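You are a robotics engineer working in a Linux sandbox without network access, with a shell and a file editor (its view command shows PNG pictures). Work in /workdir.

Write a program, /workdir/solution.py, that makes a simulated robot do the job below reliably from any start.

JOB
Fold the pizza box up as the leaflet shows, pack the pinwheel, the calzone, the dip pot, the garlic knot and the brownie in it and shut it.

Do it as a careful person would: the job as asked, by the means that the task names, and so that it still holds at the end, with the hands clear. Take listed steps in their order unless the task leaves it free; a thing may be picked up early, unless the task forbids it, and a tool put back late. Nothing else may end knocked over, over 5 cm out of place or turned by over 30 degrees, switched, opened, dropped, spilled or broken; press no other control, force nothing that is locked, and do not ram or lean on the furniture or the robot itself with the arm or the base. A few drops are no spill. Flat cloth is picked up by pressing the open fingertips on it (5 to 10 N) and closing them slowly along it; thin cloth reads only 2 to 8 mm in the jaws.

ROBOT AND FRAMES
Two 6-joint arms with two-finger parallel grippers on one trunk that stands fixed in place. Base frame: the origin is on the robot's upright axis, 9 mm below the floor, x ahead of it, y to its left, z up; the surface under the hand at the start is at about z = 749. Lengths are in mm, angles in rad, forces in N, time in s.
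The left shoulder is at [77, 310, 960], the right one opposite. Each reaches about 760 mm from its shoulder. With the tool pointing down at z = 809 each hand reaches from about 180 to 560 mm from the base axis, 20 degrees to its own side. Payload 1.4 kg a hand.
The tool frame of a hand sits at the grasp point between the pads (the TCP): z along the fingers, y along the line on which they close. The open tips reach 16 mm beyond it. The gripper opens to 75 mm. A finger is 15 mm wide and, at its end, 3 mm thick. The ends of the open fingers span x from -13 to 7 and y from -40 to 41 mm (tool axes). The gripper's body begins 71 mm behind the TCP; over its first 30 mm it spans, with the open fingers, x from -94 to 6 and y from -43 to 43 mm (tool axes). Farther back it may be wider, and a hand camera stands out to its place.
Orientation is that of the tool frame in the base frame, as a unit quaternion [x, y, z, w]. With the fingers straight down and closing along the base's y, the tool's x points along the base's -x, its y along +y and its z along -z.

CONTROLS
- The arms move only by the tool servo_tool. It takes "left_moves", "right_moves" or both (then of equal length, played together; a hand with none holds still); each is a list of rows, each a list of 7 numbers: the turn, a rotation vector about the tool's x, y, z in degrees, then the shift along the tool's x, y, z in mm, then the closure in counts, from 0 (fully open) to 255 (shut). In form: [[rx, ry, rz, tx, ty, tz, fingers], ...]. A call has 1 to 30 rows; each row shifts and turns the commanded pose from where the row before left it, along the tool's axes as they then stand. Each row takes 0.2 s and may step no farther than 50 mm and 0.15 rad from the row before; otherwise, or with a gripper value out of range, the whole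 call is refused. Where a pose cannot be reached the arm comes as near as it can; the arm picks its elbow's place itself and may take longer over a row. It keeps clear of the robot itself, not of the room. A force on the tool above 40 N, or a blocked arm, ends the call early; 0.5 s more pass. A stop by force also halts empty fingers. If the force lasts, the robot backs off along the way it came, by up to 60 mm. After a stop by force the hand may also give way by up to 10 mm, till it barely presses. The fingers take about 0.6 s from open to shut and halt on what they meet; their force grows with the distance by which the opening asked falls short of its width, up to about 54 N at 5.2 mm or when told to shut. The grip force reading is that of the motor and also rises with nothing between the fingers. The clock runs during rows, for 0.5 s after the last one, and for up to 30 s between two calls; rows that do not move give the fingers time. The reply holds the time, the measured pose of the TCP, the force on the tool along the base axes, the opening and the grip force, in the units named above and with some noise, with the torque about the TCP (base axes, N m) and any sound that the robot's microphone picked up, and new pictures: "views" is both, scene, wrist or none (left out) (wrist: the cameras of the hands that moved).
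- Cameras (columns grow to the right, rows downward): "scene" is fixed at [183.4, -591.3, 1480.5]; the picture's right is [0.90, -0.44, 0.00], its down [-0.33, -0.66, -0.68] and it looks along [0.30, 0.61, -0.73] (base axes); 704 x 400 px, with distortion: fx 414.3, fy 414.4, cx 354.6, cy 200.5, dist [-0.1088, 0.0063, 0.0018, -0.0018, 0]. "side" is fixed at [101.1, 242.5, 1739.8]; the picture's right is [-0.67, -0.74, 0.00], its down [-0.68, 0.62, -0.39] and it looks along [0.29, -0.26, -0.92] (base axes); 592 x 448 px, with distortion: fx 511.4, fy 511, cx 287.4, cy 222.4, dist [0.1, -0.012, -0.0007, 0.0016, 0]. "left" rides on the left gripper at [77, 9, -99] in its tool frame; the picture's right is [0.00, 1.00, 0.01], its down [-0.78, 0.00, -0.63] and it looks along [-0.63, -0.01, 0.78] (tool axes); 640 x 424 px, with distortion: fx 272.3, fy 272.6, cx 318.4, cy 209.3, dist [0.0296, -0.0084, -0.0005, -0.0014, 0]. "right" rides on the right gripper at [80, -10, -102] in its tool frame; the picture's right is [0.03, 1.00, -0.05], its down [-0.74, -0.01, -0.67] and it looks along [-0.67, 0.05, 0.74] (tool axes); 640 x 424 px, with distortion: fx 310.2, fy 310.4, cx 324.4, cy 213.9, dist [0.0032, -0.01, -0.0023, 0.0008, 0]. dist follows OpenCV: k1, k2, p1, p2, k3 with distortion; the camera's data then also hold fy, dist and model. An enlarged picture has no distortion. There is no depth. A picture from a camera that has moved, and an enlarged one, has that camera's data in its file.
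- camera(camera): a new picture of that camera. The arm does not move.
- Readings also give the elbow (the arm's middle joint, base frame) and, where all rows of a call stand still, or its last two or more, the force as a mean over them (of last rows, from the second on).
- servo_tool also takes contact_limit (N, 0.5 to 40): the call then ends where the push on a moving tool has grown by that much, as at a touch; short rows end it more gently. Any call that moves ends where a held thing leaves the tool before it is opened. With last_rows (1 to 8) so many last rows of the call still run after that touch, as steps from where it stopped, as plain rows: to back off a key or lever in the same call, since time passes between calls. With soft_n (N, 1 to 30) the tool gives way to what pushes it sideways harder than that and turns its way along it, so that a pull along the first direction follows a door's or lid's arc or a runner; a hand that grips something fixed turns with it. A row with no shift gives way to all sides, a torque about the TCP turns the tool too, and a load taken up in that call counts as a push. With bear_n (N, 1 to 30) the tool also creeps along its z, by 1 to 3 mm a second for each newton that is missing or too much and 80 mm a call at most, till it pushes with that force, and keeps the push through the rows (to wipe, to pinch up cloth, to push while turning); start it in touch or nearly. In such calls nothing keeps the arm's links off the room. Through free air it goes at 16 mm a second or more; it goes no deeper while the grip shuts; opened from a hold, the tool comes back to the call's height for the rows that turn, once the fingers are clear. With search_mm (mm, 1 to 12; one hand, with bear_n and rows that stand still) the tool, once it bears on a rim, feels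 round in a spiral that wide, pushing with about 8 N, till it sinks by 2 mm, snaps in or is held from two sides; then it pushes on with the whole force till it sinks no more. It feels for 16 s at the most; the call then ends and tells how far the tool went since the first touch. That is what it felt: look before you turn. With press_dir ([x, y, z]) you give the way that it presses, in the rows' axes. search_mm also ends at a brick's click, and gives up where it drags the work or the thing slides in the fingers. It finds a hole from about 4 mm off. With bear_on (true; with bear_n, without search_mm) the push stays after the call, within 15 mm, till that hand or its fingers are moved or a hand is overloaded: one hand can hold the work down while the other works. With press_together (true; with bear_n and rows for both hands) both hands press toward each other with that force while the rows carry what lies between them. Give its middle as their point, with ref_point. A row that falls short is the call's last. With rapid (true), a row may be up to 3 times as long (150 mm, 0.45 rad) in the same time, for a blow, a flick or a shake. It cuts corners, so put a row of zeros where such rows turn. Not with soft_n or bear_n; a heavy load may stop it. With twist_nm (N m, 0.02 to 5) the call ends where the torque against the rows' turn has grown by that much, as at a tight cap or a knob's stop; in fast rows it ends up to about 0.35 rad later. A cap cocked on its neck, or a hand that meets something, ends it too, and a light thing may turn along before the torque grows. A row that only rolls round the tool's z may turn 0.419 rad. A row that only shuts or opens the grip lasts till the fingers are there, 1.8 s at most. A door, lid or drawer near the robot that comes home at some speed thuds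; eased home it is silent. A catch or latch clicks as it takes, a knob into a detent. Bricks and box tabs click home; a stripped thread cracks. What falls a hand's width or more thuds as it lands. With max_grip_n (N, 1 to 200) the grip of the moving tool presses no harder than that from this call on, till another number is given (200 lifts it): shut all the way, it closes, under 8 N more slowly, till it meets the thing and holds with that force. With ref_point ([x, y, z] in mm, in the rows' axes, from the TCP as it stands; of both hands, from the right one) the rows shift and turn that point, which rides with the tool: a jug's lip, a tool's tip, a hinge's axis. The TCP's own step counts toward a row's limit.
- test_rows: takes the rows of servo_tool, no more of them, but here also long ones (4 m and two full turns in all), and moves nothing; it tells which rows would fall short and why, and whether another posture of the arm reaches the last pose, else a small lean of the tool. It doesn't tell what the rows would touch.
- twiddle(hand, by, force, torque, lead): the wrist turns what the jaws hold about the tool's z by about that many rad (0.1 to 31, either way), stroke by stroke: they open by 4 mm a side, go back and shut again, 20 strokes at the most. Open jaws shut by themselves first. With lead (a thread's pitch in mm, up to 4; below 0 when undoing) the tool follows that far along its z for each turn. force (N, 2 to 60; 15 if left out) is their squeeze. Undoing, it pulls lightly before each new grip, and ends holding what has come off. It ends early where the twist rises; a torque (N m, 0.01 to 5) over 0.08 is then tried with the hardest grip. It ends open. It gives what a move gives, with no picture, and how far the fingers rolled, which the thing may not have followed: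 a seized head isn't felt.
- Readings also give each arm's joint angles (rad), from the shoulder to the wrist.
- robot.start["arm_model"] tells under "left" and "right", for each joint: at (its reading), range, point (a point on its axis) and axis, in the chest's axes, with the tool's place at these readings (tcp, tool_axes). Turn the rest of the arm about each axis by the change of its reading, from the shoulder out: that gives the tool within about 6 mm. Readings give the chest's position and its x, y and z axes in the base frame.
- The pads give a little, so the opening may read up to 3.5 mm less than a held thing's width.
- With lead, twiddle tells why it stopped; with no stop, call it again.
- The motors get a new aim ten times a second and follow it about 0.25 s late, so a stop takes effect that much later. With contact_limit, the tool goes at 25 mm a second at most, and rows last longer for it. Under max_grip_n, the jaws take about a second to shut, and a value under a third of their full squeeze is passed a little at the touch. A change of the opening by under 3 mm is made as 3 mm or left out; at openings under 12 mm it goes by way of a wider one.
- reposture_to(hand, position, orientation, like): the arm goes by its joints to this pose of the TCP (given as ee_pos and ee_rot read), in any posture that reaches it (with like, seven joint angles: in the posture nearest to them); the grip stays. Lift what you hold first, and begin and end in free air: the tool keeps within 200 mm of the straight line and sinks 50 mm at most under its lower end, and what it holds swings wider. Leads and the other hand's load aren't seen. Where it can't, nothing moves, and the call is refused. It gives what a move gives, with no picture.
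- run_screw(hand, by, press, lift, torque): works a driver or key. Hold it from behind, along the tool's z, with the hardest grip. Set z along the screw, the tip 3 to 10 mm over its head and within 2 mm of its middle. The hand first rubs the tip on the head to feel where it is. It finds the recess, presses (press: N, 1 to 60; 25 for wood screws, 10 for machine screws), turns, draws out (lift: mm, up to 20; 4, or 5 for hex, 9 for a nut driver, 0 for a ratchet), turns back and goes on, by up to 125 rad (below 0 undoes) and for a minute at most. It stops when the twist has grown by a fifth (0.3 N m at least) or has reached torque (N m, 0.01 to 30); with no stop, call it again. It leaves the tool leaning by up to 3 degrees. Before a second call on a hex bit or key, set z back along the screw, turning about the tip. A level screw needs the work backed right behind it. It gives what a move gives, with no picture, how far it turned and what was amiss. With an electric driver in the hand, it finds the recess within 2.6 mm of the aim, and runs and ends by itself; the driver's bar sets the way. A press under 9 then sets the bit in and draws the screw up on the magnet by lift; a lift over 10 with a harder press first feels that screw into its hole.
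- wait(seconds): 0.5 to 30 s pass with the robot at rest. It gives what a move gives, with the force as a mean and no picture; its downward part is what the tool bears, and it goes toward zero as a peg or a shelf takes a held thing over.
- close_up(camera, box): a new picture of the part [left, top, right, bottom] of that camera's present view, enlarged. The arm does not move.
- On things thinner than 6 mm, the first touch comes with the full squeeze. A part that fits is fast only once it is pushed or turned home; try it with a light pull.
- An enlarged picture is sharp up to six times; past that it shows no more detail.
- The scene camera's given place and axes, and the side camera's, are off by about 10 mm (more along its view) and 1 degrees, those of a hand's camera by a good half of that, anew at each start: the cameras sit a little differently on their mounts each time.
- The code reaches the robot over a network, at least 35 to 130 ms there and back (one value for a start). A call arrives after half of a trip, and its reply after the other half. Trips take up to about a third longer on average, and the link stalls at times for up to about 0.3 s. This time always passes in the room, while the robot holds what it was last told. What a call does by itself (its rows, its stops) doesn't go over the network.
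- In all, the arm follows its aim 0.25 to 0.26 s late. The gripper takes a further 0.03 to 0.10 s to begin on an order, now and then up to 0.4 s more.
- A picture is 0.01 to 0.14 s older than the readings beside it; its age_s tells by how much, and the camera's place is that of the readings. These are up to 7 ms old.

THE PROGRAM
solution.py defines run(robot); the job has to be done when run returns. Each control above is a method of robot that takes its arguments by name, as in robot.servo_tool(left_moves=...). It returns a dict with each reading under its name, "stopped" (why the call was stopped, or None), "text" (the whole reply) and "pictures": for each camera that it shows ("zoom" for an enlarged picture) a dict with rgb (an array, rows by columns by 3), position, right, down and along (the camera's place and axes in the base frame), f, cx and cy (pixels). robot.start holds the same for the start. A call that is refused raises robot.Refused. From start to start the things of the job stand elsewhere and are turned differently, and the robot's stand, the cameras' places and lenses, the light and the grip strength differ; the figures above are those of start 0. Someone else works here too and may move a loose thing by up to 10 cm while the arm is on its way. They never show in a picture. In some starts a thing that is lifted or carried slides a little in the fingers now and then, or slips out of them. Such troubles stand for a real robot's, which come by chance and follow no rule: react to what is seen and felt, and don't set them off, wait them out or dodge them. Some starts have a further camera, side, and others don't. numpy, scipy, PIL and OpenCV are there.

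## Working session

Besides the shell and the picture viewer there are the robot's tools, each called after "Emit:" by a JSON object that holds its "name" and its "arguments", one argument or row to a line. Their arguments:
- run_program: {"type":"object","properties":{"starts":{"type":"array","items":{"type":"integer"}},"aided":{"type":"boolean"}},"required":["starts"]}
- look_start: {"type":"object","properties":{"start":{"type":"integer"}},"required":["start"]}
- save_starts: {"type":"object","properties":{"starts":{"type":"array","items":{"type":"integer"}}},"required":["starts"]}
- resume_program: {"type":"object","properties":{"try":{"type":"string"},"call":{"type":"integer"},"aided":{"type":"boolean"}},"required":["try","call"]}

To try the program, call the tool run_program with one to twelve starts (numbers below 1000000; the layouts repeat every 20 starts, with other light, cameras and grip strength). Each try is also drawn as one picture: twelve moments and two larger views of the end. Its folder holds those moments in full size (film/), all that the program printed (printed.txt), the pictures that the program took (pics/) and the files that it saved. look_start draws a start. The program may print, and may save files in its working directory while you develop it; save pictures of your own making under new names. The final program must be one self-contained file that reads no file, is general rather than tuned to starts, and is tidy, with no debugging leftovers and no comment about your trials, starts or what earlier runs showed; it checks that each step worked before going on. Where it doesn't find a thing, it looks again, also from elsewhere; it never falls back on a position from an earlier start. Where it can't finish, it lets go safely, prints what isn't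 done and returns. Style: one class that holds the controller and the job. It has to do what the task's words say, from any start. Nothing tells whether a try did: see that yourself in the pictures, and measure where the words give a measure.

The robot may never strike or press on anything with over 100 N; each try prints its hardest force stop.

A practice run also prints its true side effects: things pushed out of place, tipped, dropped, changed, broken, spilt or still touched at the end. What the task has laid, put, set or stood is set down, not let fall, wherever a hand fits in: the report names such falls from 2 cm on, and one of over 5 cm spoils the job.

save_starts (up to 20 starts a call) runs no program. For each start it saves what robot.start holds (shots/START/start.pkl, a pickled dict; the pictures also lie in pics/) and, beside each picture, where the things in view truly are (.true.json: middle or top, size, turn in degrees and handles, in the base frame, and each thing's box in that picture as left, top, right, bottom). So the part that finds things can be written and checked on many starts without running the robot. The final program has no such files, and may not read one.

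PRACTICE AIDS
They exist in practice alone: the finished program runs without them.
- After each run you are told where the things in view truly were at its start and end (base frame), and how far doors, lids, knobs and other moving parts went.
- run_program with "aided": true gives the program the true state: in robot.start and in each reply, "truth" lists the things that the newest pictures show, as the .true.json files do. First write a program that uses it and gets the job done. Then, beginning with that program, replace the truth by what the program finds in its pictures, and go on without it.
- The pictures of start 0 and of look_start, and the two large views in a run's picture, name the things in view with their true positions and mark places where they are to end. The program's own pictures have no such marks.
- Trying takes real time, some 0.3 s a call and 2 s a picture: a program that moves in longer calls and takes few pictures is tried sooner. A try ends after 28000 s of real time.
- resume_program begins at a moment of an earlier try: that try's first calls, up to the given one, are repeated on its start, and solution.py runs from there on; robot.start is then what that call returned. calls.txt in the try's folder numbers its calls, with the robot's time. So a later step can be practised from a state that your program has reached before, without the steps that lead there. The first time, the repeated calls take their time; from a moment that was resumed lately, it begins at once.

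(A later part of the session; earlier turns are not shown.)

```bash
cd /workdir && ls && wc -l src/*.py dev/*.py && cat src/a_head.py
```

```text
build.py
dev
last.sh
mont.py
old
pics
runs
shots
solution.py
src
start0
   394 src/a_head.py
   235 src/b_routines.py
   267 src/c_motion.py
   247 src/d_calib.py
   107 src/e_vision.py
   321 src/g_job.py
    19 dev/b1.py
    10 dev/c1.py
    29 dev/c10.py
    16 dev/c11.py
    13 dev/c2.py
    13 dev/c3.py
    13 dev/c4.py
    26 dev/c5.py
    21 dev/c6.py
     8 dev/c7.py
    27 dev/c8.py
    17 dev/c9.py
    49 dev/ctl.py
    78 dev/devrun.py
    27 dev/e1.py
    10 dev/e2.py
    14 dev/e3.py
     7 dev/ed.py
    63 dev/fit0.py
    20 dev/fitself.py
    15 dev/hand.py
    31 dev/kin.py
    17 dev/layouts.py
    34 dev/lib.py
    10 dev/m1.py
    40 dev/mod0.py
    11 dev/old_press.py
    24 dev/p1.py
     8 dev/p2.py
    13 dev/p3.py
    14 dev/plan20.py
    18 dev/prim.py
    27 dev/s1.py
    18 dev/s2.py
     8 dev/s3.py
    10 dev/s4.py
    17 dev/selfcol.py
     7 dev/tl.py
     6 dev/tl2.py
    18 dev/util.py
    16 dev/x1.py
    13 dev/x2.py
    11 dev/x3.py
    28 dev/x4.py
    39 dev/x5.py
     2 dev/x6.py
     3 dev/x7.py
     2 dev/x8.py
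    19 dev/x9.py
  2530 total
"""Fold a pizza box from its flat blank, pack five pieces of food in it and shut it.

Lengths are in mm. The box frame has its origin on the table under the middle of the
base, x across the box (away from the robot), y toward the lid and z up.
"""
import re
from contextlib import suppress

import cv2
import numpy as np
from scipy.ndimage import map_coordinates
from scipy.optimize import least_squares
from scipy.spatial.distance import cdist
from scipy.spatial.transform import Rotation

SIDE = {"left": 1.0, "right": -1.0}
OTHER = {"left": "right", "right": "left"}
ACROSS, ALONG, UP = np.eye(3)
NONE = np.zeros(3)
DOWN = np.diag([-1.0, 1.0, -1.0])
OPEN, SHUT = 75.0, 0.0
ROWS = 30
PLACE = ("x", "y", "z", "yaw")

# The arms: link lengths, joint limits, joint stiffness (N m / rad), friction (rad) and weights (N).
TCP = np.array([44.0, 0.0, 166.3])
TIP = np.array([1.5, 0.0, 15.0])
TIP_CORNERS = np.array([[6.3, -38.5, 14.2], [6.3, 38.5, 14.2]])
LOWER = np.array([-2.5, -1.5, 0.42, -1.535, -1.535, -2.059])
UPPER = np.array([2.5, 2.05, 3.05, 1.535, 1.535, 2.059])
STIFFNESS = np.array([80.0, 80.0, 80.0, 10.0, 10.0, 10.0])
GEAR_FLEX = 0.09
FRICTION = np.radians([0.4, 1.3, 0.95, 1.25, 1.0, 0.72])
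PLATE = (np.array([0.0, 0.0, 821.0]), np.eye(3), np.array([162.0, 440.0, 37.0]))
TRUNK = (np.array([0.0, 0.0, 1100.0]), np.eye(3), np.array([110.0, 150.0, 280.0]))
WEIGHTS = 9.81 * np.array([0, 1.47, 0.98, 0.47, 0.4, 0.6])

# What is unknown about an arm, each with its count and expected size.
ARM_ERRORS = {
    "lens": (3, 8.0), "aim": (3, 0.012), "zero": (6, np.radians([1, 1, 1, 4, 4, 4])),
    "shift": (3, 20.0), "lean": (3, 0.02), "sag": (6, np.radians([0, 0.06, 0.06, 0.6, 0.6, 0])),
    "play": (6, 0.002),
}
ERROR_COUNT = sum(count for count, _ in ARM_ERRORS.values())

# The blank: for each panel its parent, a point on its crease, the crease's axis and its outline.
CARD = 3.0


def mirrored(outline):
    return [(-x, y) for x, y in outline[::-1]]


def symmetric(half):
    return half + mirrored(half)


WALL = [(96.5, -98.2), (147.3, -98.2), (147.3, 98.2), (96.5, 98.2)]
FRONT_EAR = [(99.5, -98.2), (99.5, -157.6), (135.2, -157.6), (145.3, -137.6), (145.3, -98.2)]
BACK_EAR = [(145.3, 98.2), (145.3, 136.4), (135.2, 156.4), (99.5, 156.4), (99.5, 98.2)]
WING = [(92.2, 159.0), (100.6, 160.8), (109.3, 166.1), (117.6, 175.4), (126.1, 188.9),
        (134.7, 205.8), (134.7, 321.5), (92.2, 338.3)]
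SLOT = [(34.8, -97.0), (34.8, -92.4), (71.4, -92.4), (71.4, -97.0)]
PANELS = {
    "base": (None, (0, 0), (1, 0), symmetric([(96.5, -101.5), (96.5, 101.5)])),
    "far side": ("base", (96.5, 0), (0, -1), WALL),
    "near side": ("base", (-96.5, 0), (0, 1), mirrored(WALL)),
    "far front ear": ("far side", (122, -98.2), (-1, 0), FRONT_EAR),
    "near front ear": ("near side", (-122, -98.2), (-1, 0), mirrored(FRONT_EAR)),
    "far back ear": ("far side", (122, 98.2), (1, 0), BACK_EAR),
    "near back ear": ("near side", (-122, 98.2), (1, 0), mirrored(BACK_EAR)),
    "front wall": ("base", (0, -101.5), (-1, 0),
                   symmetric([(97.7, -152.6), (97.7, -107.0), (96.5, -101.5)])),
    "wall top": ("front wall", (0, -152.6), (-1, 0), symmetric([(93.5, -159.5), (93.5, -152.6)])),
    "inner wall": ("wall top", (0, -159.5), (-1, 0),
                   symmetric([(36.0, -207.8), (37.5, -210.8), (69.0, -210.8), (70.5, -207.8),
                              (90.5, -207.8), (93.5, -159.5)])),
    "back wall": ("base", (0, 101.5), (1, 0), symmetric([(96.4, 101.5), (96.4, 152.6)])),
    "lid": ("back wall", (0, 152.6), (1, 0), symmetric([(92.2, 152.6), (92.2, 345.5)])),
    "far wing": ("lid", (92.2, 250), (0, -1), WING),
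    "near wing": ("lid", (-92.2, 250), (0, 1), mirrored(WING)),
    "flap": ("lid", (0, 345.5), (1, 0), symmetric([(86.8, 345.5), (75.2, 387.8)])),
}


def ring(radius, z, first=0, last=337.5, count=16):
    angles = np.radians(np.linspace(first, last, count))
    return np.stack([radius * np.cos(angles), radius * np.sin(angles), np.full(count, z)], 1)


# The food: points on the surface of each piece, from the middle of its foot. It is gripped along y.
FOOD = {
    "pinwheel": np.r_[ring(24, 0), ring(25.5, 8), ring(24, 16), ring(19, 19)],
    "calzone": np.r_[ring(37, 2, -10, 190), ring(36, 8, -10, 190), ring(29, 16, -8, 188), ring(14, 23) + [0, 12, 0]] - [0, 15, 0],
    "dip pot": np.r_[ring(22, 0), ring(26, 19), ring(26, 21.5)],
    "garlic knot": np.r_[ring(16, 0), ring(21, 9), ring(17, 17), ring(7, 24)],
    "brownie": np.r_[ring(31, 0, 45, 315, 4), ring(31, 22, 45, 315, 4)],
}
SYMMETRY = {"calzone": 180, "brownie": 90}
GENTLE = 4.0


def about(axis, angle):
    """Turns by angles (rad) about the axis 0, 1 or 2."""
    m, i, j = np.zeros((*np.shape(angle), 3, 3)), (axis + 1) % 3, (axis + 2) % 3
    m[..., axis, axis] = 1
    m[..., i, i] = m[..., j, j] = np.cos(angle)
    m[..., j, i] = np.sin(angle)
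    m[..., i, j] = -m[..., j, i]
    return m


def rx(degrees):
    return about(0, np.radians(degrees))


def ry(degrees):
    return about(1, np.radians(degrees))


def rz(degrees):
    return about(2, np.radians(degrees))


def apply(matrices, vectors):
    return (matrices @ np.asarray(vectors, float)[..., None])[..., 0]


def turned(vector):
    return cv2.Rodrigues(np.asarray(vector, float))[0]


def turn_of(matrix):
    return Rotation.from_matrix(matrix).as_rotvec()


def unit(v):
    return v / np.maximum(np.linalg.norm(v, axis=-1, keepdims=True), 1e-9)


def capped(vector, length):
    return vector / max(1, np.linalg.norm(vector) / length)


def facing(heading, pitch=0.0):
    """Fingers down, their straight edge toward heading; pitch swings the tips that way (degrees)."""
    return rz(heading + 180) @ DOWN @ ry(pitch)


def retreat(axes):
    """The direction between straight up and back along the fingers."""
    return unit(0.4 * UP - axes[..., 2])


def shoulder(hand):
    return np.array([60.0, 300.0 * SIDE[hand], 960.0])


def chain(hand, q):
    """The fingertip's place, the tool's axes, and the places and axes of the six joints."""
    r0 = about(2, q[..., 0])
    r1, r2, r3 = (r0 @ about(1, q[..., 1:k].sum(-1)) for k in (2, 3, 4))
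    r5 = r3 @ about(0, q[..., 4]) @ about(2, q[..., 5])
    none = 0 * r0[..., 0]
    steps = [none + shoulder(hand), 20 * r0[..., 0], 264 * r1[..., 2], r2 @ [-60, 0, 245], 74 * r3[..., 2], none]
    places = np.cumsum(np.stack(steps, -2), -2)
    axes = np.stack([r0[..., 2], r0[..., 1], r0[..., 1], r0[..., 1], r3[..., 0], r5[..., 2]], -2)
    return places[..., 5, :] + r5 @ (TCP + TIP), r5, places, axes


def inverse(hand, tip, axes):
    """The joint angles for a pose of the fingertip; beyond reach the elbow leaves its range."""
    x, y, z = np.moveaxis(tip - axes @ (TCP + TIP) - shoulder(hand), -1, 0)
    swing = np.arctan2(y, x)
    m = about(2, -swing) @ axes
    pitch = np.arctan2(m[..., 0, 2], m[..., 2, 2]) % (2 * np.pi)
    out, rise = np.hypot(x, y) - 20 - 74 * np.sin(pitch), z - 74 * np.cos(pitch)
    fore = np.hypot(60, 245)
    bend = np.arccos(np.clip((out ** 2 + rise ** 2 - 264 ** 2 - fore ** 2) / (2 * 264 * fore), -1, 1))
    upper = np.arctan2(out, rise) - np.arctan2(fore * np.sin(bend), 264 + fore * np.cos(bend))
    elbow = bend + np.arctan2(60, 245)
    return np.stack([swing, upper, elbow, pitch - upper - elbow,
                     -np.arcsin(np.clip(m[..., 1, 2], -1, 1)), np.arctan2(m[..., 1, 0], m[..., 1, 1])], -1)


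def slack(q):
    """How far the nearest joint is from its limit."""
    return np.minimum(q - LOWER, UPPER - q).min(-1)


def overreach(hand, q, force=NONE, torque=NONE):
    """How far beyond q the command lies when the fingertip exerts a force and a torque (N m)."""
    tip, _, places, axes = chain(hand, q)
    torques = apply(np.cross(axes, tip[..., None, :] - places), force) / 1000 + apply(axes, torque)
    return torques * (1 + GEAR_FLEX) / STIFFNESS


def gravity_torques(hand, q):
    _, r, places, axes = chain(hand, q)
    centres = (places[..., [0, 1, 2, 4, 4, 4], :] + places[..., [0, 2, 3, 4, 4, 4], :]) / 2
    centres += np.array([0, 0, 0, 0, 10, 75])[:, None] * r[..., None, :, 2]
    beyond = np.triu(np.ones((6, 6))) * WEIGHTS
    levers = beyond @ centres - beyond.sum(1)[:, None] * places
    return (axes[..., 1] * levers[..., 0] - axes[..., 0] * levers[..., 1]) / 1000


def reading_error(hand, q, errors):
    """By how much the true joint angles q exceed what the motors read."""
    tip, turn, places, axes = chain(hand, q)
    rates = np.concatenate([np.cross(axes, (tip - turn @ TIP)[..., None, :] - places) / 1000, axes], -1)
    damped = np.linalg.inv(np.swapaxes(rates, -1, -2) @ rates + 0.0004 * np.eye(6))
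    shift = apply(rates, damped[..., :3] @ errors["shift"]) / 1000
    shift /= np.maximum(np.abs(shift).max(-1, keepdims=True) / 0.15, 1)
    return errors["zero"] + errors["sag"] * gravity_torques(hand, q) + shift


def true_pose(hand, q, errors, lag=0.0):
    """Where the fingertip truly is when the motors read q."""
    true = q
    for _ in range(5):
        true = q + reading_error(hand, true, errors)
    tip, axes, _, _ = chain(hand, true + errors["play"] * lag)
    lean = turned(errors["lean"])
    return (tip - shoulder(hand)) @ lean.T + shoulder(hand), lean @ axes


def unpack_errors(vector):
    errors, at = {}, 0
    for name, (count, size) in ARM_ERRORS.items():
        errors[name] = vector[at:at + count] * size
        at += count
    return errors


def between(start, stops, step, turn):
    """Poses from start through the stops, at most step (mm) and turn (rad) apart."""
    p, r = start[:2]
    poses = []
    for stop in stops:
        p1, r1 = np.asarray(stop[0], float), stop[1]
        vector = turn_of(r.T @ r1)
        n = max(1, int(np.ceil(max(np.linalg.norm(p1 - p) / step, np.linalg.norm(vector) / turn))))
        poses += [(p + (p1 - p) * k / n, r @ turned(vector * k / n), *stop[2:]) for k in range(1, n + 1)]
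        p, r = p1, r1
    return poses


def panel_frames(box):
    """For each panel the turn and shift that take it from the flat blank to where it is."""
    frames = {"base": (rz(box["yaw"]), np.array([box["x"], box["y"], box["z"]]))}
    for name, (parent, point, axis, _) in PANELS.items():
        if parent:
            r0, t0 = frames[parent]
            fold = turned(np.radians(box[name]) * np.array([*axis, 0.0]))
            pivot = np.array([*point, CARD / 2])
            frames[name] = (r0 @ fold, t0 + r0 @ (pivot - fold @ pivot))
    return frames


def rod(first, last, count):
    return np.linspace(first, last, count)


FINGER_BALLS = np.concatenate([
    rod((5, 1, 14, 2), (-1, 10, -48, 8), 9), rod((-2, 1, 14, 2), (-38, 7, -30, 7), 7),
    rod((-48, 8, -37, 7), (-84, 11, -54, 8), 4), rod((-3, 15, -62, 10), (-85, 15, -62, 10), 7),
    rod((-6, 5, -8, 5), (-24, 11, -42, 11), 4)])
BODY_BALLS = np.concatenate([
    *(rod((x, -30, -83, 12), (x, 30, -83, 12), 4) for x in (-82, -44, -6)),
    rod((-44, 0, -110, 29), (-44, 0, -150, 29), 3), rod((0, 0, -102, 7), (75, 0, -113, 7), 7),
    [(90, 0, -115, 17)]])
UPPER_ARM = 7


def hand_balls(tip, axes, width):
    """Balls (centre and radius) that fill the fingers, the gripper and its camera."""
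    finger = FINGER_BALLS + [0, width / 2, 0, 0]
    balls = np.concatenate([finger, finger * [1, -1, 1, 1], BODY_BALLS])
    centres = tip[..., None, :] + (balls[:, :3] - TIP) @ np.swapaxes(axes, -1, -2)
    return np.concatenate([centres, np.broadcast_to(balls[:, 3:], (*centres.shape[:-1], 1))], -1)


def arm_balls(hand, tip, axes, width):
    """The balls of a hand and those of its arm."""
    _, _, places, turns = chain(hand, inverse(hand, tip, axes))
    _, top, elbow, wrist, hub, _ = np.moveaxis(places, -2, 0)
    centres = np.concatenate([rod(hub, hub - 72 * turns[..., 4, :], 3), rod(wrist, elbow, 7),
                              rod(elbow, top, UPPER_ARM - 1), [top - 60 * UP]])
    radii = np.broadcast_to([33] * 3 + [46] + [35] * 6 + [45] * UPPER_ARM, (*tip.shape[:-1], len(centres)))
    return np.concatenate([hand_balls(tip, axes, width),
                           np.concatenate([np.moveaxis(centres, 0, -2), radii[..., None]], -1)], -2)


def food_points(name, piece):
    """The surface of a piece of food that is given by its x, y, z, yaw and scale."""
    return piece[..., None, :3] + piece[..., 4, None, None] * FOOD[name] @ np.swapaxes(rz(piece[..., 3]), -1, -2)


def food_balls(name, piece):
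    """Balls that fill a piece of food."""
    normals, limits = hull_lines(FOOD[name][:, :2])
    spokes = ring(1, 0)
    reach = np.min((limits - 11) / np.maximum(spokes[:, :2] @ normals.T, 1e-6), 1, keepdims=True)
    centres = np.r_[spokes * reach, [NONE]] + 13 * UP
    centres = piece[..., None, :3] + piece[..., 4, None, None] * centres @ np.swapaxes(rz(piece[..., 3]), -1, -2)
    return np.concatenate([centres, np.full((*centres.shape[:-1], 1), 11.0)], -1)


def block_gaps(balls, block):
    """How far balls are from a block, given by its middle, axes and half sizes."""
    middle, axes, half = block
    out = np.abs((balls[..., :3] - middle) @ axes) - half
    return np.linalg.norm(np.maximum(out, 0), axis=-1) + np.minimum(out.max(-1), 0) - balls[..., 3]


def hull_lines(outline):
    corners = cv2.convexHull(np.float32(outline))[:, 0].astype(float)
    normals = unit(np.roll(corners, -1, 0) - corners)[:, ::-1] * [1, -1]
    return normals, np.sum(normals * corners, 1)


HULLS = {name: hull_lines(panel[3]) for name, panel in PANELS.items()}


def panel_gaps(balls, frames, name):
    """How far balls are from one panel of the box."""
    flat = (balls[..., :3] - frames[name][1]) @ frames[name][0]
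    beside = np.max(flat[..., :2] @ HULLS[name][0].T - HULLS[name][1], -1)
    above = np.abs(flat[..., 2] - CARD / 2) - CARD / 2
    return np.hypot(np.maximum(beside, 0), np.maximum(above, 0)) - balls[..., 3]


def ball_gaps(balls, others):
    """How far balls are from the nearest of some others."""
    gaps = cdist(balls[..., :3].reshape(-1, 3), others[:, :3]) - others[:, 3]
    return gaps.min(1).reshape(balls.shape[:-1]) - balls[..., 3]


def behind_balls(eye, points, balls):
    """Which points are hidden from the eye by balls."""
    centres = balls[..., :3] - eye
    ahead = centres @ unit(points - eye).T
    beside = np.sum(centres ** 2, -1, keepdims=True) - ahead ** 2
    return np.any((beside < balls[..., 3:] ** 2) & (ahead > 40) & (ahead < np.linalg.norm(points - eye, axis=1)), -2)


def project(view, points):
    """The pixels of points in a view, and which of them lie in the picture."""
    d = (np.asarray(points, float) - view["position"]) @ view["axes"]
    depth = np.maximum(d[..., 2], 1.0)
    x, y = np.clip(d[..., 0] / depth, -2, 2), np.clip(d[..., 1] / depth, -2, 2)
    k1, k2, p1, p2, _ = view["dist"]
    r2 = x * x + y * y
    k = 1 + k1 * r2 + k2 * r2 * r2
    u = view["cx"] + view["f"] * (x * k + 2 * p1 * x * y + p2 * (r2 + 2 * x * x))
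    v = view["cy"] + view["fy"] * (y * k + p1 * (r2 + 2 * y * y) + 2 * p2 * x * y)
    rows, columns = view["rgb"].shape[:2]
    corner = (max(view["cx"], columns - view["cx"]) ** 2 + max(view["cy"], rows - view["cy"]) ** 2)
    inside = (d[..., 2] > 20) & (r2 < 1.6 * corner / view["f"] ** 2)
    return np.stack([u, v], -1), inside & (u > 3) & (u < columns - 4) & (v > 3) & (v < rows - 4)


def sample(image, pixels, order=1):
    return map_coordinates(image, [pixels[..., 1], pixels[..., 0]], order=order, mode="nearest")


def cut_edges(step=3.0):
    """Points along the cut edges of the flat blank, with their outward normals and panels."""
    outlines = [(name, panel[3]) for name, panel in PANELS.items()]
    shapes = [np.float32(outline) for _, outline in outlines]
    points, normals, owners = [], [], []
    for index, (name, outline) in enumerate(outlines + [("base", SLOT), ("base", mirrored(SLOT))]):
        corners = np.array(outline)
        for a, b in zip(corners, np.roll(corners, -1, 0)):
            length, along = np.linalg.norm(b - a), unit(b - a)
            normal = np.array([along[1], -along[0]])
            for s in np.linspace(2, length - 2, int(max(length - 1.5, 0) / step)):
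                point = a + along * s
                beside = tuple(map(float, point + 0.7 * normal))
                if index >= len(shapes) or all(cv2.pointPolygonTest(o, beside, False) < 0 for o in shapes):
                    points.append([*point, CARD])
                    normals.append([*normal, 0.0])
                    owners.append(list(PANELS).index(name))
    return np.array(points), np.array(normals), np.array(owners)


EDGE_POINTS, EDGE_NORMALS, EDGE_OWNERS = cut_edges()


def folded(box, points=EDGE_POINTS, owners=EDGE_OWNERS):
    """Where points of the flat blank are when it is placed and folded as box tells."""
    frames = panel_frames(box)
    turns, shifts = (np.array([frames[name][k] for name in PANELS]) for k in (0, 1))
    return apply(turns[owners], points) + shifts[owners]
```

```bash
cd /workdir && cat src/b_routines.py
```

```text
# Routines: lists of acts in the box frame. They are first checked for room, then performed.

def stop(point, axes, contact=TIP, force=NONE, torque=NONE):
    """The fingertip's pose and load when the tool's point contact is at point and exerts a force."""
    offset = axes @ (np.asarray(contact) - TIP)
    return point - offset, axes, np.asarray(force, float), torque + np.cross(offset, force) / 1000


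def act(hand, opening, *stops, step=12, rest=0, squeeze=200, firm=0):
    """A hand goes through stops; with firm, it aims up to that much farther to get to each."""
    return {"hand": hand, "opening": opening, "stops": stops, "step": step, "rest": rest,
            "squeeze": squeeze, "firm": firm}


def openers(routine):
    """For each hand in a routine its first act, cut down to the first stop."""
    return {part["hand"]: {**part, "stops": part["stops"][:1]} for part in reversed(routine)}


def arc(degrees):
    """The direction that rises from the box's front over the top to its back."""
    return rx(-degrees) @ -ALONG


def leaning(degrees):
    """Jaws along the box, the hand leaning toward its front."""
    return rx(degrees) @ facing(180)


def outward(hand, pitch=0.0):
    """Jaws across the box, the camera toward the hand's own end of it."""
    return facing(180 - 90 * SIDE[hand], pitch)


def pressed(hand, y, force, work):
    """Do work while the open fingertips of a hand pin the card to the table."""
    def tips(z, load=0.0):
        return stop((0, y, z), outward(hand, -35), (7, 0, 16), -load * UP)

    return [act(hand, OPEN, tips(90), tips(8), tips(3), tips(3, 3), tips(3, force / 2), tips(3, force), step=15),
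            *work, act(hand, OPEN, tips(3, force / 2), tips(3), tips(10), tips(90), step=20)]


def gripping(hand, point, axes):
    """Take hold of an upright wall from above."""
    return [act(hand, 56, stop(point + 75 * UP, axes), stop(point, axes), step=15, rest=1),
            act(hand, SHUT, stop(point, axes), rest=3)]


def releasing(hand, point, axes):
    return [act(hand, SHUT, stop(point, axes, force=3 * UP), rest=1),
            act(hand, 40, stop(point, axes), stop(point, axes), stop(point + 75 * UP, axes), step=20)]


def pinch_side(hand, name):
    """Start a flat side: one finger pins the base while the other presses on the side's edge and lifts it."""
    out = np.sign(PANELS[name][1][0])
    jaw, axis, y = np.sign(outward(hand)[0, 1] * out), -out * ALONG, 80 * SIDE[hand]

    def outer(x, z, load=0.0):
        return stop((x * out, y, z), ry(4.5 * out) @ outward(hand), (1.5, 37.5 * jaw, 16), -load * (UP + out * ACROSS * (x < 150)))

    def inner(roll, load, moment=0.0, z=3.0):
        return stop(((72.3 + roll / 9) * out, y, z), ry(-roll * out) @ outward(hand), (1.5, (roll / 6 - 37) * jaw, 16),
                    -load * UP - min(load, 3.5) * out * ACROSS, moment * axis)

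    return pressed(OTHER[hand], -76 * SIDE[hand], 18, [
        act(hand, OPEN, outer(156, 90), outer(156, 5), outer(156, 0, 1.5), rest=1),
        act(hand, OPEN, outer(147, 0, 3), *(inner(-2.3, load, -0.4) for load in (6, 10, 15, 19)), step=4, rest=1),
        act(hand, 42, *[inner(-2.3, 19, -0.45)] * 3,
            *(inner(roll, 19 - roll / 10, min(0.1, roll / 200)) for roll in np.linspace(2.5, 42, 8)), rest=6, squeeze=22),
        act(hand, OPEN, inner(42, 10), inner(42, 4), inner(42, 0), inner(30, 0, z=23), inner(10, 0, z=80))])


def fold_side(hand, name, box, top):
    """Bend a started side over to the angle top, from where it springs back to upright."""
    out, now = np.sign(PANELS[name][1][0]), min(box[name], 75)
    hinge, aside = np.array([96.5 * out, 55 * SIDE[hand], 1.5]), 9 * out * ACROSS
    contact = (7, 37.5 * np.sign(outward(hand)[0, 1] * out), 16)

    def pad(angle, push=0.0, away=NONE):
        spoke, normal = rz(90 * out) @ arc(angle), rz(90 * out) @ arc(angle + 90)
        roll = ry(out * np.interp(angle, [50, 90], [10, 0]))
        point = 50.8 * spoke - roll @ UP * np.interp(angle, [20, 30, 90], [15, 20, 13]) if angle < 90 else 38 * spoke
        force = push * unit(normal - UP * (angle > 125))
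        return stop(hinge + point - 1.5 * normal + away, roll @ outward(hand, -25), contact, force)

    return pressed(OTHER[hand], -72 * SIDE[hand], 21, [
        act(hand, OPEN, pad(now, away=aside + 60 * UP), pad(now, away=aside), pad(now, away=-aside / 2)),
        act(hand, OPEN, *(pad(a, np.clip((a - box[name]) / 12, 0, 3), -aside * (a < 60) / 2)
                          for a in np.arange(now + 6, 125, 10)), step=6, firm=30),
        act(hand, OPEN, pad(132, 5), pad(140, 10), *[pad(top, 14)] * 9, step=5, firm=35),
        act(hand, OPEN, pad(135, 4), *(pad(a) for a in (120, 100, 80, 65)), pad(65, away=60 * UP), step=15)])


def fold_ear(name, box, top):
    """Sweep an ear round its upright crease with the shut fingers while the other hand holds its side."""
    out, end = np.sign(PANELS[name][1])
    hand = "left" if end > 0 else "right"
    hold, axes = np.array([98 * out, -62 * end, 28]), outward(OTHER[hand], -33)

    def finger(angle, push=0.0, z=28.0):
        turn = rz((angle - 19) * out * end)
        return stop([96.5 * out, 98.2 * end, z] + turn @ (42 * end * ALONG), outward(hand, -26),
                    force=rz(angle * out * end) @ (-push * out * ACROSS))

    start = box[name] - 16
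    return [*gripping(OTHER[hand], hold, axes), act(OTHER[hand], SHUT, stop(hold, axes, force=-15 * UP)),
            act(hand, SHUT, finger(start, z=95), finger(start), step=15),
            act(hand, SHUT, *(finger(a, min(2, (a - start - 16) / 10)) for a in np.linspace(start + 20, top, 9)),
                *[finger(top, 2)] * 7, step=10, firm=25),
            act(hand, SHUT, *(finger(a) for a in np.linspace(top, 75, 5)), finger(75, z=95), step=16),
            *releasing(OTHER[hand], hold, axes)]


def fold_front(wall):
    """Raise the front wall, roll its top over the ears and squeeze the tabs into their slots."""
    hold, axes = np.array([97.0 * wall, 30, 28]), outward("left", -20)
    foot, outer, inner = np.array([20.0 * wall, -101.5, 1.5]), (1.5, -37.5, 15), (1.5, 39, 16)

    def under(point, push=NONE):
        return stop(point, leaning(35), outer, push)

    def over(hinge, radius, angle, push):
        point = np.array([0, hinge, 52.6]) + radius * arc(angle) - 3 * arc(angle + 90)
        return stop(point, leaning(min(10, (255 - angle) / 3)), inner, push * arc(angle + 90))

    start = foot - [0, 123, 0.5]
    return [*gripping("left", hold, axes),
            act("right", OPEN, under(start + 90 * UP), under(start), step=15),
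            act("left", SHUT, stop(hold + 28 * UP, axes), step=8, rest=1),
            act("right", OPEN, under(foot - [0, 92, 0.5]), under(foot + 92 * arc(15)), step=8),
            act("left", SHUT, stop(hold, axes), stop(hold, axes, force=-15 * UP), step=8),
            act("right", OPEN, *(under(foot + 92 * arc(a), 1.5 * arc(a + 90)) for a in (30, 45, 60, 75, 88)), step=10),
            act("right", OPEN, *(under(foot + 92 * arc(a)) for a in (75, 60, 45)), under((0, -220, 70)),
                under((0, -270, 70)), stop((0, -195, 62), leaning(10), inner), step=18),
            act("right", OPEN, *(stop([0, -105.5, -16.5] + 106.3 * arc(a), leaning(10), inner, 1.5 * arc(a + 90))
                                 for a in (60, 75, 90)), step=10),
            act("right", OPEN, *(over(-101.5, 39, a, 3.5) for a in (120, 150, 180, 200, 220)),
                *(over(-94.6, 34, a, 4) for a in (225, 240, 255)), step=8, firm=2),
            act("right", OPEN, stop((0, -108, 12), leaning(0)), step=8, rest=1)], releasing("left", hold, axes)


FRONT_GRIP = np.array([0.0, -98.0, 22.0])


def held(work):
    """Do work while the right hand holds the box by its front wall."""
    return [*gripping("right", FRONT_GRIP, leaning(0)),
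            act("right", SHUT, stop(FRONT_GRIP, leaning(0), force=-8 * UP, torque=-0.1 * ACROSS)),
            *work, *releasing("right", FRONT_GRIP, leaning(0))]


def on_lid(wall, lid, along, outside=0.0, x=0.0):
    """A point on the lid, so far from its crease, at these angles of the back wall and the lid."""
    return [x, 101.5, 1.5] + 51.1 * arc(180 - wall) + along * arc(180 - wall - lid) + outside * arc(270 - wall - lid)


def raise_lid(box, x):
    """Tip the box to get a finger under the lid, then swing the back wall and the lid up."""
    def pad(point, opening=OPEN):
        return stop(point, leaning(-35), (1.5, opening / 2, 15))

    def swung(angles, opening):
        return [pad(on_lid(min(a, 90), max(a - 90, 0), 205, x=x), opening) for a in angles]

    if box["back wall"] + box["lid"] < 8:
        work = [act("left", OPEN, pad((x, 405, 80)), pad((x, 405, 4)), step=15),
                act("right", SHUT, stop(FRONT_GRIP + 10 * UP, leaning(9), torque=0.1 * ACROSS), step=5, rest=1),
                act("left", OPEN, pad((x, 364, 4)), *swung([10], OPEN), step=10),
                act("right", SHUT, stop(FRONT_GRIP, leaning(0), force=-10 * UP, torque=-0.12 * ACROSS), step=5)]
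    else:
        work = [act("left", OPEN, pad((x, 470, 80)), pad((x, 470, 8)), pad((x, 364, 8)), step=15)]
    return held([*work, act("left", OPEN, *swung([25, 40, 55], OPEN), step=20),
                 act("left", 40, *swung([70, 90, 105, 118], 40), step=20, rest=20),
                 act("left", 40, *swung([105, 90, 70, 55], 40), pad(on_lid(48, 0, 290, x=x), 40), step=25)])


def fold_lid_edge(name, box, top, tilt):
    """Grip a wing or the flap of the raised lid and turn it round its crease."""
    out = np.sign(PANELS[name][1][0])
    point = np.array([120 * out, 305, 1.5] if out else [0, 362, 1.5])
    fingers = rz(-tilt * (out or -1)) @ -ALONG
    edge = np.cross(fingers, UP) * (out or 1)
    axes = np.stack([edge, np.cross(fingers, edge), fingers], 1)

    def jaws(angle, back=0.0, moment=0.0):
        wall = box["back wall"] if out else np.interp(angle, [0, top], [box["back wall"], 20])
        turn, shift = panel_frames({**box, **dict.fromkeys(PLACE, 0.0), name: angle, "back wall": wall})[name]
        return stop(turn @ (point - back * fingers) + shift, turn @ axes, torque=moment * turn @ [*PANELS[name][2], 0])

    now, end = box[name], 0.57 * top
    return [act("left", OPEN, jaws(now, 80), jaws(now), step=15, rest=1), act("left", SHUT, jaws(now), rest=3),
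            act("left", SHUT, *(jaws(a, 0, min(0.15, (a - now) / 130)) for a in np.linspace(now, top, 14)), rest=20),
            act("left", SHUT, *(jaws(a) for a in np.linspace(top, end, 6))),
            act("left", 45, jaws(end), jaws(end), jaws(end, 80), step=15)]


def shut_lid(box):
    """Swing the lid over; one finger pushes its flap in behind the front wall, the other presses it home."""
    def tip(point, lean, push=0.0, jaw=0.0, press=0.0):
        return stop(point, leaning(lean), (1.5, 17.5 * jaw, 15), push * ALONG - press * UP)

    def on_flap(gap, outside=3.0):
        bend = gap - box["flap"]
        return tip(on_lid(90, 90 - gap, 192.9) + 27 * arc(bend) + outside * arc(90 + bend), 40, jaw=-1)

    wall, lid = box["back wall"], box["lid"]
    behind = [tip(on_lid(wall, lid, 290, 50, 60) + 40 * UP, -60), tip(on_lid(wall, lid, 260, 50, 60), -65),
              tip(on_lid(wall, lid, 170, 45, 50), -65)]
    rise = [tip(on_lid(a, lid, 190 - a * 2 / 3, 3, max(80 - a * 4 / 3, 0)), np.clip(a + lid - 132, -65, -45))
            for a in np.linspace(wall - 7, 90, 5)]
    tuck = [tip((0, y, z), 40, push, -1) for y, z, push in (
        (-101, 84, 2), (-97, 78, 3.5), (-94, 72, 4.5), (-89, 70, 5), (-85, 70, 5), (-82, 69, 5), (-82, 62, 5), (-83, 55, 4.5))]
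    home = [tip((0, y, z), lean, push, 1, press) for y, z, lean, push, press in (
        (-59, 75, 28, 2, 0), (-62, 70, 15, 0, 1), (-63, 61, 4, 0, 2), (-63, 52, -3, 0, 3), (-63, 52, -3, 0, 5))]
    return [act("right", 35, tip((0, -135, 110), 20, jaw=1), tip((0, -120, 40), 35, jaw=1), tip((0, -105, 40), 35, jaw=1)),
            act("left", SHUT, *(behind if wall + lid < 75 else behind[2:]), *rise, step=18),
            act("left", SHUT, *(tip(on_lid(90, a, 130, 3), -45, -1) for a in np.linspace(lid + 8, 68, 7))),
            act("right", 35, tip((0, -150, 60), 35, jaw=1), tip((0, -150, 165), 40, jaw=1), on_flap(26, 15), step=15),
            act("right", 35, on_flap(26), on_flap(17), step=6),
            act("left", SHUT, tip((0, 20, 130), -45), tip((0, 125, 80), -10), tip((0, 120, 38), -10),
                tip((0, 106, 38), -10), step=15),
            act("right", 35, *tuck, *home, *home[-1:] * 4, step=6, firm=12),
            act("right", 35, tip((0, -63, 58), 0, jaw=1), tip((0, -90, 130), 10, jaw=1), step=15),
            act("left", SHUT, tip((0, 130, 40), -10), tip((0, 200, 110), -20), step=20)]


def sliding(x, force=0.0):
    """Set the shut fingertips of both hands on the card."""
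    return [act(hand, SHUT, *(stop((x, y, z), facing(180 - turn * SIDE[hand], -12), force=-load * UP)
                              for z, load in ((90, 0), (8, 0), (4, 0), (4, force / 2), (4, force))), step=15)
            for hand, y, turn in (("left", 190, 45), ("right", -50, 70))]
```

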